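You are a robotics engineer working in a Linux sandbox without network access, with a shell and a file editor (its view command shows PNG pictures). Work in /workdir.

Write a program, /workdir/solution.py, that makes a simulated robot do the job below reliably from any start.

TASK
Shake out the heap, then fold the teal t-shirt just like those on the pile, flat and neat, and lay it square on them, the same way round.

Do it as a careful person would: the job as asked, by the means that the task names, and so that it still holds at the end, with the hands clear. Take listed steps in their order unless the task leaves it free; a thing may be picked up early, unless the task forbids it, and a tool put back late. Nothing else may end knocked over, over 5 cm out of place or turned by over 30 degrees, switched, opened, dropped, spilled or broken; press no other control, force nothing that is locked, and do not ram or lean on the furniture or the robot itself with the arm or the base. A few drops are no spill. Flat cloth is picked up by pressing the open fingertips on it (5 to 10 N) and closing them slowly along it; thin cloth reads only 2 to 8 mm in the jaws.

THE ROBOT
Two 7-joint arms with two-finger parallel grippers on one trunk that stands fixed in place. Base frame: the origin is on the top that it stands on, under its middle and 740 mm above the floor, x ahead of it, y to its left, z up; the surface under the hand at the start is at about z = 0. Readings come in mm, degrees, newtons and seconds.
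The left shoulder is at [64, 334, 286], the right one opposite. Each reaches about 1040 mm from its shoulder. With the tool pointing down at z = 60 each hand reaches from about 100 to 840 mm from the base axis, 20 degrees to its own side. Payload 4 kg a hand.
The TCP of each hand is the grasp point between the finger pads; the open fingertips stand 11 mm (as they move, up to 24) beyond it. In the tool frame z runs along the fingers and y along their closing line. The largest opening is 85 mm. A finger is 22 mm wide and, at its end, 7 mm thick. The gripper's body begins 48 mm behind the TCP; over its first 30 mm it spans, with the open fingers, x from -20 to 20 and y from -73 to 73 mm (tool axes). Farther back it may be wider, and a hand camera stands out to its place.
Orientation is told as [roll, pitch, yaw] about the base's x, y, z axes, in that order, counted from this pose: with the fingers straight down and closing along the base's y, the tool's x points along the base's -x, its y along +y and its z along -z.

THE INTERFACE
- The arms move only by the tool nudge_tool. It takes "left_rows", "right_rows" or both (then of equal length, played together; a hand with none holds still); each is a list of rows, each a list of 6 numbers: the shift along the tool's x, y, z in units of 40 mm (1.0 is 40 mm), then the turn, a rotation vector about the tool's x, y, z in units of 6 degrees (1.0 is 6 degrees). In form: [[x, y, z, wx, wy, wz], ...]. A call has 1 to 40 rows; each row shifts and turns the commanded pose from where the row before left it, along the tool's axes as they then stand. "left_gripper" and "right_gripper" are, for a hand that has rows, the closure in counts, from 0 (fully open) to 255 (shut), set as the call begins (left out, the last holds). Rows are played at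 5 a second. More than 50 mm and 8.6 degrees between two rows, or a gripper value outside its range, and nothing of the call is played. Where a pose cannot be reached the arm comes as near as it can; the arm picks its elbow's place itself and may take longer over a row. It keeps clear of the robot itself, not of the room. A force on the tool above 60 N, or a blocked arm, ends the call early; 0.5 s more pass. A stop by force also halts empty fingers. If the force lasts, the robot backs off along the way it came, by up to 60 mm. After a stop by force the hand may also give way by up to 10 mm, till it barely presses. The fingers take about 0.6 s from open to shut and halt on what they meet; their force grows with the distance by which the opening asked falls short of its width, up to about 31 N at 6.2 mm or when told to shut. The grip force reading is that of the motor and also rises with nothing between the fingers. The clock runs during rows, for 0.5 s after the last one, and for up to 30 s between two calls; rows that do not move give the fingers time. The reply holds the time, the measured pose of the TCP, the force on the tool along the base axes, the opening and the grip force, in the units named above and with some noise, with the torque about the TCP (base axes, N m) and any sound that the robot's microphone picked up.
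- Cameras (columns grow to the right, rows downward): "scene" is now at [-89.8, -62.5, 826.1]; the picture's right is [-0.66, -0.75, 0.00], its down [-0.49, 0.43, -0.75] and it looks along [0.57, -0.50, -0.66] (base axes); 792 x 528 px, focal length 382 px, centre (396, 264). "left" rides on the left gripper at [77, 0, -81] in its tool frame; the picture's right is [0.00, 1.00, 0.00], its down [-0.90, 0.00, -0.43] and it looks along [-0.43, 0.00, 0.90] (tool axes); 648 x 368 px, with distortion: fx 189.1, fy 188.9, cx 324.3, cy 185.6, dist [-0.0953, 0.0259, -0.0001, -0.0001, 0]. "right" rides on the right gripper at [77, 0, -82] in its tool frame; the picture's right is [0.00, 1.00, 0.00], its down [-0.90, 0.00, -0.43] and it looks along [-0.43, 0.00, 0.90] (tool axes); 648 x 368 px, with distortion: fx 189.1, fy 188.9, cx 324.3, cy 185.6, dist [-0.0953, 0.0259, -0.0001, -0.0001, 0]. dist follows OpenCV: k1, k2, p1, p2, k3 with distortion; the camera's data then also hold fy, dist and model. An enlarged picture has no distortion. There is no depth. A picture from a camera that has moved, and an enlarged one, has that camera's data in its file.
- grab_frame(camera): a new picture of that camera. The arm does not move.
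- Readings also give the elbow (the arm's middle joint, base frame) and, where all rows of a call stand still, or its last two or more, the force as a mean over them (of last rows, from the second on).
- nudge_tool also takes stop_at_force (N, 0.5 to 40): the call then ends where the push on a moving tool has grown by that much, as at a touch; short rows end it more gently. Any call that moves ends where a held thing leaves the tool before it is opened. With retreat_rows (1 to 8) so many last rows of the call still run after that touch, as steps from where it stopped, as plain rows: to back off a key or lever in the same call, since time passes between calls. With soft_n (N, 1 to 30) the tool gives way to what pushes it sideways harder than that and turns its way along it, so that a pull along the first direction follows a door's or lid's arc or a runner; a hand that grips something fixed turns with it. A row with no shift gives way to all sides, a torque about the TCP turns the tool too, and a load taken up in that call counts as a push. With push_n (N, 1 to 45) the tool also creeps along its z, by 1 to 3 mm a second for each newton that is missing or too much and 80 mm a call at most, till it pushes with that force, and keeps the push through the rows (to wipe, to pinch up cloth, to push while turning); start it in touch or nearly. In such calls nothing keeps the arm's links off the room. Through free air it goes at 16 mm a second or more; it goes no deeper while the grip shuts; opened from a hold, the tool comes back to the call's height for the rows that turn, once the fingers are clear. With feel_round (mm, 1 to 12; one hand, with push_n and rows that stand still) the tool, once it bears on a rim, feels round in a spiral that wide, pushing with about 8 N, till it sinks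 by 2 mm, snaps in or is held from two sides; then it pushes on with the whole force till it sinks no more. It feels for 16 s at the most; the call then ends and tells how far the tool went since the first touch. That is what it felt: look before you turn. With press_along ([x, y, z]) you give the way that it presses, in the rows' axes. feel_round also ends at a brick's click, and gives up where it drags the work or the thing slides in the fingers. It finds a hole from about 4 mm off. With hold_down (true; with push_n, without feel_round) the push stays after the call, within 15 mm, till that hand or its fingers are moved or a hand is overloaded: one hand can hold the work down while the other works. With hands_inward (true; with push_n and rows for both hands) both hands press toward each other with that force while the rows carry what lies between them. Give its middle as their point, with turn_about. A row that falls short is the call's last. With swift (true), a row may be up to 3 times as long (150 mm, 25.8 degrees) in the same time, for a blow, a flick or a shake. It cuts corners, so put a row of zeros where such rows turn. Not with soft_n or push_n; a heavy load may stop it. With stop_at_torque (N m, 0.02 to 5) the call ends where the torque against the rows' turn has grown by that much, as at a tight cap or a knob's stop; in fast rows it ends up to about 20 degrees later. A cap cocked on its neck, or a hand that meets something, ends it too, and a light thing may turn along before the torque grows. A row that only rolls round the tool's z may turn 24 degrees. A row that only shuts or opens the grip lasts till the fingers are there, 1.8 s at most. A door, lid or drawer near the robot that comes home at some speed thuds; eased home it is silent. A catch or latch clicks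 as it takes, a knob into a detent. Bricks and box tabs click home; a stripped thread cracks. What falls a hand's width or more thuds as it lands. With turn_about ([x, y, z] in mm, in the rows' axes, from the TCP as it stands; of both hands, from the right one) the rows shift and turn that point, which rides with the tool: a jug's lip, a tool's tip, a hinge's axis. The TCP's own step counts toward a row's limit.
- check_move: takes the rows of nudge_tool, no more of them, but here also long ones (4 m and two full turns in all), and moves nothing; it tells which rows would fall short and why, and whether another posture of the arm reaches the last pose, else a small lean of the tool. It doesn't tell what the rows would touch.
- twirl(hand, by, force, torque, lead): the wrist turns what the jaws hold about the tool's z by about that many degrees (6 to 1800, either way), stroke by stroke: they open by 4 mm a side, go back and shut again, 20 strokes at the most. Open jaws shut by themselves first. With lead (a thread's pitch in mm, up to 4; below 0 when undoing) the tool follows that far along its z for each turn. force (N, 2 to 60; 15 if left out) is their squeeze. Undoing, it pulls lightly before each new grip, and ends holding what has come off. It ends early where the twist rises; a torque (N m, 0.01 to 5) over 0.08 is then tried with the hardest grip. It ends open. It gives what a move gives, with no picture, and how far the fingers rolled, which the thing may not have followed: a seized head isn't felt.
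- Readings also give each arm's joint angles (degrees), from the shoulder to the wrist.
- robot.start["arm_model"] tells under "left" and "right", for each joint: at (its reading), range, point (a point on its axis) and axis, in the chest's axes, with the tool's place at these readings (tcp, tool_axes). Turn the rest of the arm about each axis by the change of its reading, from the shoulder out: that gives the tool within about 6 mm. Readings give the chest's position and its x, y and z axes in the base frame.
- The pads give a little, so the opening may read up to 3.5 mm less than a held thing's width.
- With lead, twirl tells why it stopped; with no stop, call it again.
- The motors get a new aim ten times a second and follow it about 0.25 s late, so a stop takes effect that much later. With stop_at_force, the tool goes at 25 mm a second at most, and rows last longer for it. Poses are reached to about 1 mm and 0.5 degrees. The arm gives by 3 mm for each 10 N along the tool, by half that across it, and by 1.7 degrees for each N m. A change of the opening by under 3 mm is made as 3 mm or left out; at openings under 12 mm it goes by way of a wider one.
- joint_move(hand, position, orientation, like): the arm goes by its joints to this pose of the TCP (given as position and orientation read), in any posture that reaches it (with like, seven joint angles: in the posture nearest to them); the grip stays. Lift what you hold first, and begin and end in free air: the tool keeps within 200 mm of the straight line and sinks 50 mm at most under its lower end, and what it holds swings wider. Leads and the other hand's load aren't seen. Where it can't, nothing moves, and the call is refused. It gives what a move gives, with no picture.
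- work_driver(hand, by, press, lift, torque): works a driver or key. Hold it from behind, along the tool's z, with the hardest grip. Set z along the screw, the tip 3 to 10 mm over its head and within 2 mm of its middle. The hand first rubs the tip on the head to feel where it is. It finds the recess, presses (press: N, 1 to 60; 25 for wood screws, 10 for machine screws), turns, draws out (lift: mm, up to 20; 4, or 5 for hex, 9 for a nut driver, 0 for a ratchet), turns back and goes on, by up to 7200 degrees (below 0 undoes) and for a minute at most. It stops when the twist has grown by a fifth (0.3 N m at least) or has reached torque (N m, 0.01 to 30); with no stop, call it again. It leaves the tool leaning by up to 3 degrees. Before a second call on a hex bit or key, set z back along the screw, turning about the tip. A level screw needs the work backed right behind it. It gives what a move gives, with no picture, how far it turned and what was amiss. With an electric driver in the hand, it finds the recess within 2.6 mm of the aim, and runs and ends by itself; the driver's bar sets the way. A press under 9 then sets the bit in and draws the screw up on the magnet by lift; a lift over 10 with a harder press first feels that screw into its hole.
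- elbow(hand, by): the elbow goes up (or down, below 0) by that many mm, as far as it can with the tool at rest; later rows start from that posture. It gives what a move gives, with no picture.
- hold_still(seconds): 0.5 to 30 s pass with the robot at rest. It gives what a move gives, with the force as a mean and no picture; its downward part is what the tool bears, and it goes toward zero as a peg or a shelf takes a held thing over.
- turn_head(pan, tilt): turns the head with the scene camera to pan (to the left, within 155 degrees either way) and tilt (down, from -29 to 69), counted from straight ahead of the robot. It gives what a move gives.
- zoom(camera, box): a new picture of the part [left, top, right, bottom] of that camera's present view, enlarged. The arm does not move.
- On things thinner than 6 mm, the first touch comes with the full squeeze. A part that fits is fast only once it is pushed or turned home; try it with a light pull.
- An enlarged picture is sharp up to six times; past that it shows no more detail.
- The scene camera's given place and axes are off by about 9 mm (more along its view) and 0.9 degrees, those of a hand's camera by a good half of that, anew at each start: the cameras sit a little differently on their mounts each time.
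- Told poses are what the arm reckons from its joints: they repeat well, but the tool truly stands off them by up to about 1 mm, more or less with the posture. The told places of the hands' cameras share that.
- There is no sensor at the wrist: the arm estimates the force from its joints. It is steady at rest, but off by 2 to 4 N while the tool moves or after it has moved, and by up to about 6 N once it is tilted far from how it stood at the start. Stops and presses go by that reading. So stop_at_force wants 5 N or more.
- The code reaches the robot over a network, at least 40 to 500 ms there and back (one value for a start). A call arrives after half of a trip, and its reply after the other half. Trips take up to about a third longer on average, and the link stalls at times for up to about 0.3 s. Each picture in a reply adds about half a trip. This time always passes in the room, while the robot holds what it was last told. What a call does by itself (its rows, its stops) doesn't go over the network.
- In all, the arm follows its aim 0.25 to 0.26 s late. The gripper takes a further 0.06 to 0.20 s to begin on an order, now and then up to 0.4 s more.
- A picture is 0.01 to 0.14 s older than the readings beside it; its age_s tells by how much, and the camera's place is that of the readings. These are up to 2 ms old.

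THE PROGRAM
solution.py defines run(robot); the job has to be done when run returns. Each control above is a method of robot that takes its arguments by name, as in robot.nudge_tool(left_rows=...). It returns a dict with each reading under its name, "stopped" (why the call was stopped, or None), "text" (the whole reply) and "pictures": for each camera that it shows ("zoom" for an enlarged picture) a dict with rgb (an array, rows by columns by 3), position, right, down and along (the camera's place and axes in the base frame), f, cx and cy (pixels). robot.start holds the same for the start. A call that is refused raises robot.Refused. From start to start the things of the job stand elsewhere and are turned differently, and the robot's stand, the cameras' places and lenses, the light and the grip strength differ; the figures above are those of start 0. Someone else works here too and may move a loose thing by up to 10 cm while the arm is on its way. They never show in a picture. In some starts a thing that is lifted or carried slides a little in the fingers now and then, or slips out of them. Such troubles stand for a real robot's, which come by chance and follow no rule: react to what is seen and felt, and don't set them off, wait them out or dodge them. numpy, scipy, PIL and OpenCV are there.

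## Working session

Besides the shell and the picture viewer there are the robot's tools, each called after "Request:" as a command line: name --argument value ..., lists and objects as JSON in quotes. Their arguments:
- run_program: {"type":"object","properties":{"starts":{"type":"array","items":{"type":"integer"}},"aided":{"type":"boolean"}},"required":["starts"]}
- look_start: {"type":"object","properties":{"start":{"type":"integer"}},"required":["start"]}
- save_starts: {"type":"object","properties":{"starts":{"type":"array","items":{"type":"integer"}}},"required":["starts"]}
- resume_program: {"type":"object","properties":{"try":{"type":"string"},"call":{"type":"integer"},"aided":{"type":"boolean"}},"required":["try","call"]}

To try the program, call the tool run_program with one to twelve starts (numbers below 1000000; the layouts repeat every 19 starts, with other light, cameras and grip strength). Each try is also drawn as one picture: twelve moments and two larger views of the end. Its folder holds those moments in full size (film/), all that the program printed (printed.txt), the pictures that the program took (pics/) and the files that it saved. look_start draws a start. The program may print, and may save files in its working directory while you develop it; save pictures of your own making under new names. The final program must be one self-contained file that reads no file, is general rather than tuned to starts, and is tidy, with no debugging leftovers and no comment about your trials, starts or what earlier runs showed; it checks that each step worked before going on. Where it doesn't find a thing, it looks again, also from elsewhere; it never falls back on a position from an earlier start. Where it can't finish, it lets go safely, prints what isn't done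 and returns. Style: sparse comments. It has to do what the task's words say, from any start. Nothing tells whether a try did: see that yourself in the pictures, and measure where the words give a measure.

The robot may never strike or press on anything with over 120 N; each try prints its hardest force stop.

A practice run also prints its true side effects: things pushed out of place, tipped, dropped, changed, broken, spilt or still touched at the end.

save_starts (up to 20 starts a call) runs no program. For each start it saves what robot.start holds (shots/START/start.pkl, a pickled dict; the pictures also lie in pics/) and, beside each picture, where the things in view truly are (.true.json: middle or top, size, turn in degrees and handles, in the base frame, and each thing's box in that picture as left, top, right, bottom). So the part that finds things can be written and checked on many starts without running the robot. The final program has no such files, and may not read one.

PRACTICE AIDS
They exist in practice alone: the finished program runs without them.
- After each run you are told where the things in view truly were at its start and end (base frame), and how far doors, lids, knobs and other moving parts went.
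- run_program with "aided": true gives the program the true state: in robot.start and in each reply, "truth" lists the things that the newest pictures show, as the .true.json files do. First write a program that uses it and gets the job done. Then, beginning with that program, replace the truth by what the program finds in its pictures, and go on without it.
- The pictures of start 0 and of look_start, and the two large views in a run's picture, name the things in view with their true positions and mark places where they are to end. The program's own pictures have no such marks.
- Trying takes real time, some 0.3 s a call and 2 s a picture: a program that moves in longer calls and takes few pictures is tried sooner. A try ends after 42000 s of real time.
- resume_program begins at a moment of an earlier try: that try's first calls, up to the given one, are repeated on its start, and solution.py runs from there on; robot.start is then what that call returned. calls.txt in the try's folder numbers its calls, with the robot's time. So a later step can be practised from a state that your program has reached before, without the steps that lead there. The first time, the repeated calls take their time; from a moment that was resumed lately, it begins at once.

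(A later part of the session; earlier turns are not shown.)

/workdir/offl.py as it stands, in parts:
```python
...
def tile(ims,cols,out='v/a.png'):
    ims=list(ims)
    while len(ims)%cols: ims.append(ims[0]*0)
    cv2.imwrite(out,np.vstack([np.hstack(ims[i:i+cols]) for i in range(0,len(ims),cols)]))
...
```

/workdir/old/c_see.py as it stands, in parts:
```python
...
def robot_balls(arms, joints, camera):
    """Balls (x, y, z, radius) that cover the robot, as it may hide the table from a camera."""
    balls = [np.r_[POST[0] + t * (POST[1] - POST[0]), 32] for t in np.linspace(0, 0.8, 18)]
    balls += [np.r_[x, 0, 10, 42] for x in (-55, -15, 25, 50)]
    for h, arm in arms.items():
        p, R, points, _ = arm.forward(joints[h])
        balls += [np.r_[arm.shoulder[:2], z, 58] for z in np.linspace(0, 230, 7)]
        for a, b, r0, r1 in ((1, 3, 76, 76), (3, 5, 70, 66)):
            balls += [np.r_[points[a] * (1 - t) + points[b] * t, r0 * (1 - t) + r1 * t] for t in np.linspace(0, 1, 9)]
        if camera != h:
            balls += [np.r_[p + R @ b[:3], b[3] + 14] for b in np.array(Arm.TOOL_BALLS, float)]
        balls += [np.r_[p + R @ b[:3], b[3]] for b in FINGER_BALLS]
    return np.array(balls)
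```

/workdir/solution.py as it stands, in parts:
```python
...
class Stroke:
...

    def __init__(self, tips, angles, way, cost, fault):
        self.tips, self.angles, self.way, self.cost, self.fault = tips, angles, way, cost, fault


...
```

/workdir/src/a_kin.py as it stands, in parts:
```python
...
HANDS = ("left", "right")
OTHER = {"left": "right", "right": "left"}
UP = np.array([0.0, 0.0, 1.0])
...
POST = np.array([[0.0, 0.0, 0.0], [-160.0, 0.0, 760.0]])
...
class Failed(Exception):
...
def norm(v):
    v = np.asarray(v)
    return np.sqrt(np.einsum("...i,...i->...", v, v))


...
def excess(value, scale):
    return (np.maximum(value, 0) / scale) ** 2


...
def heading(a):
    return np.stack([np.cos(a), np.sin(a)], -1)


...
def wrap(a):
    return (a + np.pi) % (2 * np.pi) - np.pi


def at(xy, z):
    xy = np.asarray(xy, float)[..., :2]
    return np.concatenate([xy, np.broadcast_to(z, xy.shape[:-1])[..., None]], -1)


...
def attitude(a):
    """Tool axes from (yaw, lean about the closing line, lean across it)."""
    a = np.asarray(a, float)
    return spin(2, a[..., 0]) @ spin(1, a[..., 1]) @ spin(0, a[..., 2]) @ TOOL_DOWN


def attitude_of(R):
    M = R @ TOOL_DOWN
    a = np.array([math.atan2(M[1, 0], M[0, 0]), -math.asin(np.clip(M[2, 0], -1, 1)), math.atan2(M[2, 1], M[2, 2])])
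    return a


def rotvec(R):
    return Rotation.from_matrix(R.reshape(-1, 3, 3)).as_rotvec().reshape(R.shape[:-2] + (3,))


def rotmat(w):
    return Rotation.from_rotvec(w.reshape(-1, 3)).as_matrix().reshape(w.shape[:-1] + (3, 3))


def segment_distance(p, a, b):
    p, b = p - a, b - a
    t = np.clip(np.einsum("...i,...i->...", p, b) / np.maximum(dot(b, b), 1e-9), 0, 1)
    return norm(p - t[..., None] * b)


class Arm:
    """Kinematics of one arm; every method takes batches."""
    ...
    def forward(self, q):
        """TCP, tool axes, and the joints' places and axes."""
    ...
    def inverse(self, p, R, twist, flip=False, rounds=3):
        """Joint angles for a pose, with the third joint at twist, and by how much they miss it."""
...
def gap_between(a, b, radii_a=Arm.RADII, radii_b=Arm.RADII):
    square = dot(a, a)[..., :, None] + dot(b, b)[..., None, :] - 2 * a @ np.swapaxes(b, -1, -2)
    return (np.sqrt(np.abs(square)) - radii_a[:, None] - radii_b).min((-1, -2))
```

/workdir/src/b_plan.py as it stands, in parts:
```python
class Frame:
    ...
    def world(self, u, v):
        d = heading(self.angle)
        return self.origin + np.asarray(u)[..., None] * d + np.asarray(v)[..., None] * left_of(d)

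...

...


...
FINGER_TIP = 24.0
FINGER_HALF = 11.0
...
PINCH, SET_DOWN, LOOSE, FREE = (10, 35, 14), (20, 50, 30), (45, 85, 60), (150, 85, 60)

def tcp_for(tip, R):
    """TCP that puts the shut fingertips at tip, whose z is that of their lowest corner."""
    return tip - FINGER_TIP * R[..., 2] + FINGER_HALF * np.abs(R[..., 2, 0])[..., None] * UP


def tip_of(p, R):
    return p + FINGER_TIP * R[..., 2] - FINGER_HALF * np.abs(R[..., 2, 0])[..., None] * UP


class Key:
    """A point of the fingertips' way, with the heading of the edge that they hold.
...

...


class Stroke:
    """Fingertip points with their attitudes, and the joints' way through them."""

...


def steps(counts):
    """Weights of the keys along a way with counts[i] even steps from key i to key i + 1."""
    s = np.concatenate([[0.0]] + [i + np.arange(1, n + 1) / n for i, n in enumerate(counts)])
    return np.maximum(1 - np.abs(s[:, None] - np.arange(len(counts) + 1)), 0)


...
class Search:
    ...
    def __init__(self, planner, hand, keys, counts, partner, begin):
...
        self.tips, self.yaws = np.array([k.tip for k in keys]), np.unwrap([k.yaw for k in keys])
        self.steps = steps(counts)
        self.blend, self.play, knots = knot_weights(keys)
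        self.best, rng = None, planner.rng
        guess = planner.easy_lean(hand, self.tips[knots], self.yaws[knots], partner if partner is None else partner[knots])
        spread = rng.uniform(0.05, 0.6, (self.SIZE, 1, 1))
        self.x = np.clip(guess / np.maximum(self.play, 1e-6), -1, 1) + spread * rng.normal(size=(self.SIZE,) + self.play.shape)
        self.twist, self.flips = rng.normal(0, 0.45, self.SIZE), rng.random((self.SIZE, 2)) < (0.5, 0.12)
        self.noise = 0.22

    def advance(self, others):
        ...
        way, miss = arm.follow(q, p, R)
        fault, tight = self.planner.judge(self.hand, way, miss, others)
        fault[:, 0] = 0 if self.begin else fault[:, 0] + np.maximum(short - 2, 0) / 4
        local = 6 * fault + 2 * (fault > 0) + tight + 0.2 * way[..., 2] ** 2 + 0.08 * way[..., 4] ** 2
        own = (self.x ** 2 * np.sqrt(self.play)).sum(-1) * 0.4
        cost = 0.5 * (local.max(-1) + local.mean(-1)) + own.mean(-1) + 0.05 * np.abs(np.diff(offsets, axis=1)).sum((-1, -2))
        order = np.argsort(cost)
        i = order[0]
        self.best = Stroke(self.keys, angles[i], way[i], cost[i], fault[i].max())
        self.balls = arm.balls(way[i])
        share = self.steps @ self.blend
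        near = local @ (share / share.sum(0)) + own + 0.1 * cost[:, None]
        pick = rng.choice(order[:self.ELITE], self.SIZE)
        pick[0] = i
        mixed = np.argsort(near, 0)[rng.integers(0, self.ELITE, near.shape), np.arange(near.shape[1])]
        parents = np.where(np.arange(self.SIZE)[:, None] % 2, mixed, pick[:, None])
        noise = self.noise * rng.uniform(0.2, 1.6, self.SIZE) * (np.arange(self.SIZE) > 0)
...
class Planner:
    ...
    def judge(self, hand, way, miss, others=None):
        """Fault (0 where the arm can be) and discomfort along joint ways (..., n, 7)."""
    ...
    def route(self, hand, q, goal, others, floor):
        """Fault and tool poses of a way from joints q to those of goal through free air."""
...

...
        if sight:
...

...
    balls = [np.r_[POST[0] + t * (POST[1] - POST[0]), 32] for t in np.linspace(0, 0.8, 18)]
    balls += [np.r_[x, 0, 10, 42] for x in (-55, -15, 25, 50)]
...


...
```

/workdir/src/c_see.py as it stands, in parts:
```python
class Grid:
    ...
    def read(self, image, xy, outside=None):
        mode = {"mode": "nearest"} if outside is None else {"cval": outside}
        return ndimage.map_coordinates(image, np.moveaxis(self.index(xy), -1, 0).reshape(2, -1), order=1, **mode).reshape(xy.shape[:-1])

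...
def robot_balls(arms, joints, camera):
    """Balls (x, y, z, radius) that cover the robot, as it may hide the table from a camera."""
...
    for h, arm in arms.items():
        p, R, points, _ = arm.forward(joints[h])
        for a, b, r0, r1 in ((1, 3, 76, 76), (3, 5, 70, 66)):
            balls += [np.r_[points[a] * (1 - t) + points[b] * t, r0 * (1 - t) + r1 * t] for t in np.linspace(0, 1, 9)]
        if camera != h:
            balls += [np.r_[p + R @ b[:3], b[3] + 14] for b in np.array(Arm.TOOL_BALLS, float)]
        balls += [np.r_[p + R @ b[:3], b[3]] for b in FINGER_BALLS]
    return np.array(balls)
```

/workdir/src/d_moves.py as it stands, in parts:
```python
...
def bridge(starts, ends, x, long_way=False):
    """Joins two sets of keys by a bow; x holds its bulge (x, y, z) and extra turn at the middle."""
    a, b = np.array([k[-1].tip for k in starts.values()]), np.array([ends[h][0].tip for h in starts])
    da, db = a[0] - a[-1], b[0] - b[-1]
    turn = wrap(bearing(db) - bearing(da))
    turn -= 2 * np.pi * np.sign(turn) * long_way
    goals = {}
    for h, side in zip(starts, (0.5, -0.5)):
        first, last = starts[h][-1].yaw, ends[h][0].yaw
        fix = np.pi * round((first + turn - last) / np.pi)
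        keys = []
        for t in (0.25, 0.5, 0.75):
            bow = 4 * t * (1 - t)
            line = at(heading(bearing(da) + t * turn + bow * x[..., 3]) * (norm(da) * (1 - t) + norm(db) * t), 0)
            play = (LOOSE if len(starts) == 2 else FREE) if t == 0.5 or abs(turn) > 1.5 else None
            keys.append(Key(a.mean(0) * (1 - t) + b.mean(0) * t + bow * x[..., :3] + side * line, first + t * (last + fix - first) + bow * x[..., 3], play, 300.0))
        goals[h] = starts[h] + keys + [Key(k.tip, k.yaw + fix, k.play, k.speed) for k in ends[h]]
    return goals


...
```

```bash
cd /workdir && ls src && wc -l src/*.py && git mv 2>/dev/null; cat >> src/b_plan.py <<'E'

    def postures(self, hand, p, angles):
        """Joints for a batch of tool poses, with their balls and their cost."""
        arm = self.arms[hand]
        q, miss = arm.inverse(p, attitude(angles), self.rng.normal(0, 0.3, len(p)))
        fault, tight = self.judge(hand, q[:, None], 5 * miss[:, None])
        return q, arm.balls(q), (50 * (fault > 0) + fault + 2 * tight)[:, 0] + 0.3 * (q[:, 2] ** 2 + q[:, 4] ** 2) + excess(np.abs(q[:, 6]) - 2, 1)

    def aside(self, hand, q, others, sight=None):
        """A posture near q that keeps off the balls others and out of a sight (eye, points)."""
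        n, arm = 500, self.arms[hand]
        p = at(arm.shoulder[:2] + heading(self.rng.uniform(-3, 3, n)) * self.rng.uniform(280, 480, (n, 1)), self.rng.uniform(230, 480, n))
        options, balls, cost = self.postures(hand, p, self.rng.normal(0, (9, 0.15, 0.15), (n, 3)))
        if arm.forward(q)[0][2] > 90:
            options, balls, cost = np.vstack([options, q]), np.vstack([balls, arm.balls(q)[None]]), np.r_[cost, 0]
        cost = cost + 0.5 * norm((options - q) * JOINT_WEIGHTS) + 3 * excess(60 - gap_between(balls[:, None], others).min(-1), 40)
        if sight:
            cost = cost + 30 * hidden(balls, Arm.RADII + 35, *sight)
        return options[cost.argmin()]

    def viewpoint(self, hand, q, points):
        """Cost and posture for a look from above at the points with the hand's camera, and the camera's place."""
        n, target = 700, points.mean(0)
        angles = self.rng.normal(0, (9, 0.17, 0.17), (n, 3))
        R = attitude(angles)
        ray, far = R @ FREE_VIEW, self.rng.uniform(520, 640, n)
        eye = target - far[:, None] * ray
        options, balls, cost = self.postures(hand, eye - R @ HAND_CAMERA, angles)
        fixed = fixed_balls(self.arms)
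        across = (points - eye[:, None]) @ R
        cut = (np.abs(np.arctan2(-across[..., 0], across[..., 2]) - 0.14) > 0.46).mean(-1)
        covered = hidden(balls[:, :7], Arm.RADII[:7] + 20, eye, points) + hidden(fixed[:, :3], fixed[:, 3], eye, points) + cut
        cost = cost + 30 * covered + (norm(ray[:, :2]) / 0.2) ** 2 + 0.3 * norm((options - q) * JOINT_WEIGHTS)
        i = cost.argmin()
        return cost[i], options[i], eye[i]


def fixed_balls(arms):
    """Balls (x, y, z, radius) that cover the post and the arms' bases."""
    balls = [np.r_[POST[0] + t * (POST[1] - POST[0]), 32] for t in np.linspace(0, 0.8, 18)]
    balls += [np.r_[x, 0, 10, 42] for x in (-55, -15, 25, 50)]
    return np.array(balls + [np.r_[arm.shoulder[:2], z, 58] for arm in arms.values() for z in np.linspace(0, 230, 7)])


def hidden(balls, radii, eye, points):
    """Share of the points that the balls hide from the eye."""
    d = segment_distance(balls[..., :, None, :], eye[..., None, None, :], points)
    return (d < radii[:, None]).any(-2).mean(-1)
E
python3 - <<'E'
s=open('/workdir/src/b_plan.py').read()
s=s.replace("FINGER_HALF = 11.0\n","FINGER_HALF = 11.0\nHAND_CAMERA, FREE_VIEW = np.array([77.0, 0.0, -81.0]), np.array([-0.14, 0.0, 0.99])\nJOINT_WEIGHTS = np.array([1.5, 1.5, 1.0, 1.0, 0.6, 0.6, 0.5])\n")
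open('/workdir/src/b_plan.py','w').write(s)
s=open('/workdir/src/c_see.py').read()
s=s.replace('''    balls = [np.r_[POST[0] + t * (POST[1] - POST[0]), 32] for t in np.linspace(0, 0.8, 18)]
    balls += [np.r_[x, 0, 10, 42] for x in (-55, -15, 25, 50)]
''','''    balls = list(fixed_balls(arms))
''').replace('''        balls += [np.r_[arm.shoulder[:2], z, 58] for z in np.linspace(0, 230, 7)]
''','')
open('/workdir/src/c_see.py','w').write(s)
E
cat > src/e_rig.py <<'E'


class Slipped(Exception):
    pass


class Rig:
    """The robot, with the poses that its hands were last told."""

    def __init__(self, robot):
        self.robot = robot
        self.plan = Planner(robot.start)
        self.now = robot.start
        self.told = {h: self.pose(h) for h in HANDS}

    def pose(self, hand):
        return np.array(self.now[hand + "_position"], float), attitude(np.radians(self.now[hand + "_orientation"])[::-1])

    def joints(self, hand):
        return np.radians(self.now[hand + "_joint angles"])

    def tip(self, hand):
        return tip_of(*self.told[hand])

    def holds(self, hand):
        return 0.6 < self.now[hand + "_opening"] < 30

    def balls(self, hand):
        return self.plan.arms[hand].balls(self.joints(hand))

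    def begin(self, hands):
        return {h: (self.joints(h), attitude_of(self.told[h][1])) for h in hands}

    def call(self, name, **arguments):
        reply = getattr(self.robot, name)(**arguments)
        if "left_position" in reply:
            self.now = reply
        return reply

    def rows(self, hand, p, R):
        p, R = np.vstack([self.told[hand][0], p]), np.concatenate([self.told[hand][1][None], R])
        back = np.swapaxes(R[:-1], -1, -2)
        return np.hstack([(back @ np.diff(p, axis=0)[..., None])[..., 0] / 40, np.degrees(rotvec(back @ R[1:])) / 6])

    def play(self, poses, jaws=None, **options):
        """Plays poses (per hand, one a row). True if all were reached."""
        for i in range(0, len(next(iter(poses.values()))[0]), 40):
            part = {h: (p[i:i + 40], R[i:i + 40]) for h, (p, R) in poses.items()}
            rows = {h: self.rows(h, *part[h]) for h in part}
            arguments = {h + "_rows": r.round(5).tolist() for h, r in rows.items()}
            if any(norm(r[:, :3]).max() > 1.24 or norm(r[:, 3:]).max() > 1.42 for r in rows.values()):
                arguments["swift"] = True
            if jaws is not None:
                arguments.update({h + "_gripper": int(np.clip(round(255 - jaws * 3), 0, 255)) for h in part})
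            reached = not self.call("nudge_tool", **arguments, **options)["stopped"]
            for h, (p, R) in part.items():
                here, axes = self.pose(h)
                reached = reached and norm(here - p[-1]) < 15 and norm(rotvec(axes.T @ R[-1])) < 0.1
                self.told[h] = (p[-1], R[-1])
            if not reached:
                self.told.update({h: self.pose(h) for h in part})
                return False
        return True

    def sweep(self, ways, speed=230.0, **options):
        """Goes through finely spaced poses, with the hands in step."""
        spin_rate = np.clip(np.asarray(speed) / 28, 8, 16)
        times = np.max([np.maximum(norm(np.diff(p, axis=0)) * 5 / speed, np.degrees(norm(rotvec(np.swapaxes(R[:-1], -1, -2) @ R[1:]))) / spin_rate)
                        for p, R in ways.values()], 0)
        times = np.r_[0, np.cumsum(times + 1e-6)]
        n = int(np.ceil(times[-1]))
        s = np.interp(np.arange(1, n + 1) / n * times[-1], times, np.arange(len(times)))
        i = np.minimum(s.astype(int), len(times) - 2)
        f = (s - i)[:, None]
        return self.play({h: (p[i] * (1 - f) + p[i + 1] * f, R[i] @ rotmat(f * rotvec(np.swapaxes(R[i], -1, -2) @ R[i + 1])))
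                          for h, (p, R) in ways.items()}, **options)

    def glide(self, goals, speed=230.0, **options):
        """Leads the fingertips through points; goals holds per hand the points and their attitudes (or None)."""
        ways = {}
        for h, (tips, angles) in goals.items():
            tips, first = np.atleast_2d(tips), attitude_of(self.told[h][1])
            angles = np.tile(first, (len(tips), 1)) if angles is None else np.atleast_2d(angles)
            first[0] = angles[0, 0] + wrap(first[0] - angles[0, 0])
            along = steps([10] * len(tips))
            R = attitude(along @ np.vstack([first, angles]))
            ways[h] = tcp_for(along @ np.vstack([self.tip(h), tips]), R), R
        return self.sweep(ways, np.repeat(np.broadcast_to(speed, len(tips)), 10), **options)

    def jaws(self, hands, opening, rows=3):
        creep = np.outer(np.arange(1, rows + 1) * 0.4, UP)
        return self.play({h: (self.told[h][0] + creep, np.tile(self.told[h][1], (rows, 1, 1))) for h in hands}, jaws=opening)

    def travel(self, hand, goal, jaws=None):
        """Takes a hand through free air to the posture goal."""
        arm = self.plan.arms[hand]
        target, axes = arm.forward(goal)[:2]
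        for _ in range(2):
            fault, p, R = self.plan.route(hand, self.joints(hand), goal, self.balls(OTHER[hand]), 150.0)
            if fault > 0.5:
                return False
            p = p + np.linspace(1, 0, len(p))[:, None] * (self.told[hand][0] - p[0])
            if self.sweep({hand: (p, R)}, 350.0, jaws=jaws):
                break
        else:
            return False
        if np.degrees(np.abs(self.joints(hand) - goal).max()) > 8:
            try:
                self.call("joint_move", hand=hand, position=target.tolist(), like=np.degrees(goal).tolist(),
                          orientation=np.degrees(attitude_of(axes))[::-1].tolist())
            except self.robot.Refused:
                pass
            self.told[hand] = self.pose(hand)
        return True

    def arrange(self, goals, jaws=None):
        """Takes the arms to their postures one by one; one makes way where the other is held up."""
        arms = self.plan.arms
        there = {h: np.abs(self.joints(h) - q).max() < 0.01 for h, q in goals.items()}
        for attempt in range(5):
            for h in sorted(goals, key=lambda h: -gap_between(arms[h].balls(goals[h]), self.balls(OTHER[h]))):
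                there[h] = there[h] or self.travel(h, goals[h], jaws)
            if all(there.values()):
                return
            held_up = [h for h in goals if not there[h]][attempt % 2 - 1 if not any(there.values()) else 0]
            mover = held_up if attempt in (1, 3) else OTHER[held_up]
            other = OTHER[mover]
            between = self.joints(other) + np.linspace(0, 1, 8)[:, None] * (goals[other] - self.joints(other))
            if self.travel(mover, self.plan.aside(mover, self.joints(mover), arms[other].balls(between), must=True)):
                there[mover] = False
        raise Failed("the arms found no way")

    def get_ready(self, plan, jaws):
        goals = {h: s.way[0] for h, s in plan.items()}
        for h, s in plan.items():
            if OTHER[h] not in goals:
                goals[OTHER[h]] = self.plan.aside(OTHER[h], self.joints(OTHER[h]), self.plan.arms[h].balls(s.way))
        self.arrange(goals, jaws)

    def follow(self, plan, first, last=None, **options):
        part = slice(first, last)
        speeds = [k.speed for k in next(iter(plan.values())).keys[part]]
        return self.glide({h: (s.tips[part], s.angles[part]) for h, s in plan.items()}, speeds, **options)

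    def pinch(self, plan, jaws):
        """From above the second key: sets the fingers down there and shuts them."""
        self.get_ready(plan, jaws)
        if not self.glide({h: (s.tips[1] + 30 * UP, s.angles[1]) for h, s in plan.items()}, 120.0, jaws=jaws):
            raise Slipped
        self.glide({h: (s.tips[1], s.angles[1]) for h, s in plan.items()}, 40.0)
        self.jaws(plan, 0)
        if not all(self.holds(h) for h in plan):
            raise Slipped

    def let_go(self, hands, opening=30, rise=100):
        self.jaws(hands, opening)
        self.glide({h: (self.tip(h) + rise * UP, None) for h in hands})

    def perform(self, plan, jaws=40, release=30):
        """Pinches at the second key, carries to the last but one, lets go and draws back."""
        try:
            self.pinch(plan, jaws)
        except Slipped:
            self.let_go(plan, jaws)
            return False
        done = self.follow(plan, 2, -1) and all(self.holds(h) for h in plan)
        if not done:
            self.finish(plan)
        self.jaws(plan, release)
        self.follow(plan, -1) if done else self.glide({h: (self.tip(h) + max(110 - self.tip(h)[2], 1) * UP, None) for h in plan})
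        return done

    def finish(self, plan):
        """After a stop: goes on from the nearest key while a hand still has the cloth."""
        for _ in range(2):
            away = sum(norm(s.tips[2:-1] - self.tip(h)) for h, s in plan.items())
            if not any(self.holds(h) for h in plan) or self.follow(plan, 2 + min(away.argmin() + 1, len(away) - 1), -1):
                return
E
python3 - <<'E'
s=open('/workdir/src/b_plan.py').read()
s=s.replace('''    def __init__(self, tip, yaw, play=None):
        self.tip, self.yaw, self.play = np.asarray(tip, float), yaw, play
''','''    def __init__(self, tip, yaw, play=None, speed=230.0):
        self.tip, self.yaw, self.play, self.speed = np.asarray(tip, float), yaw, play, speed
''')
s=s.replace('''    def key(self, u, v, z, turn=0.0, play=None):
        return Key(at(self.world(u, v), z), self.angle + np.radians(turn), play)''','''    def key(self, u, v, z, turn=0.0, play=None, speed=230.0):
        return Key(at(self.world(u, v), z), self.angle + np.radians(turn), play, speed)''')
s=s.replace('''    def __init__(self, tips, angles, way, cost, fault):
        self.tips, self.angles, self.way, self.cost, self.fault = tips, angles, way, cost, fault''','''    def __init__(self, keys, angles, way, cost, fault):
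        self.keys, self.angles, self.way, self.cost, self.fault = keys, angles, way, cost, fault
        self.tips = np.array([k.tip for k in keys])''')
s=s.replace("self.planner, self.hand, self.begin = planner, hand, begin","self.planner, self.hand, self.keys, self.begin = planner, hand, keys, begin")
s=s.replace("Stroke(self.tips, angles[i]","Stroke(self.keys, angles[i]")
s=s.replace("def aside(self, hand, q, others, sight=None):","def aside(self, hand, q, others, sight=None, must=False):").replace("if arm.forward(q)[0][2] > 90:","if not must and arm.forward(q)[0][2] > 90:")
open('/workdir/src/b_plan.py','w').write(s)
s=open('/workdir/src/d_moves.py').read()
s=s.replace("Key(k.tip, k.yaw + fix, k.play)","Key(k.tip, k.yaw + fix, k.play, k.speed)").replace("+ bow * x[..., 3], play))","+ bow * x[..., 3], play, 300.0))")
open('/workdir/src/d_moves.py','w').write(s)
E
```

```text
a_kin.py
b_plan.py
c_see.py
d_moves.py
  189 src/a_kin.py
  286 src/b_plan.py
  210 src/c_see.py
  154 src/d_moves.py
  839 total
```

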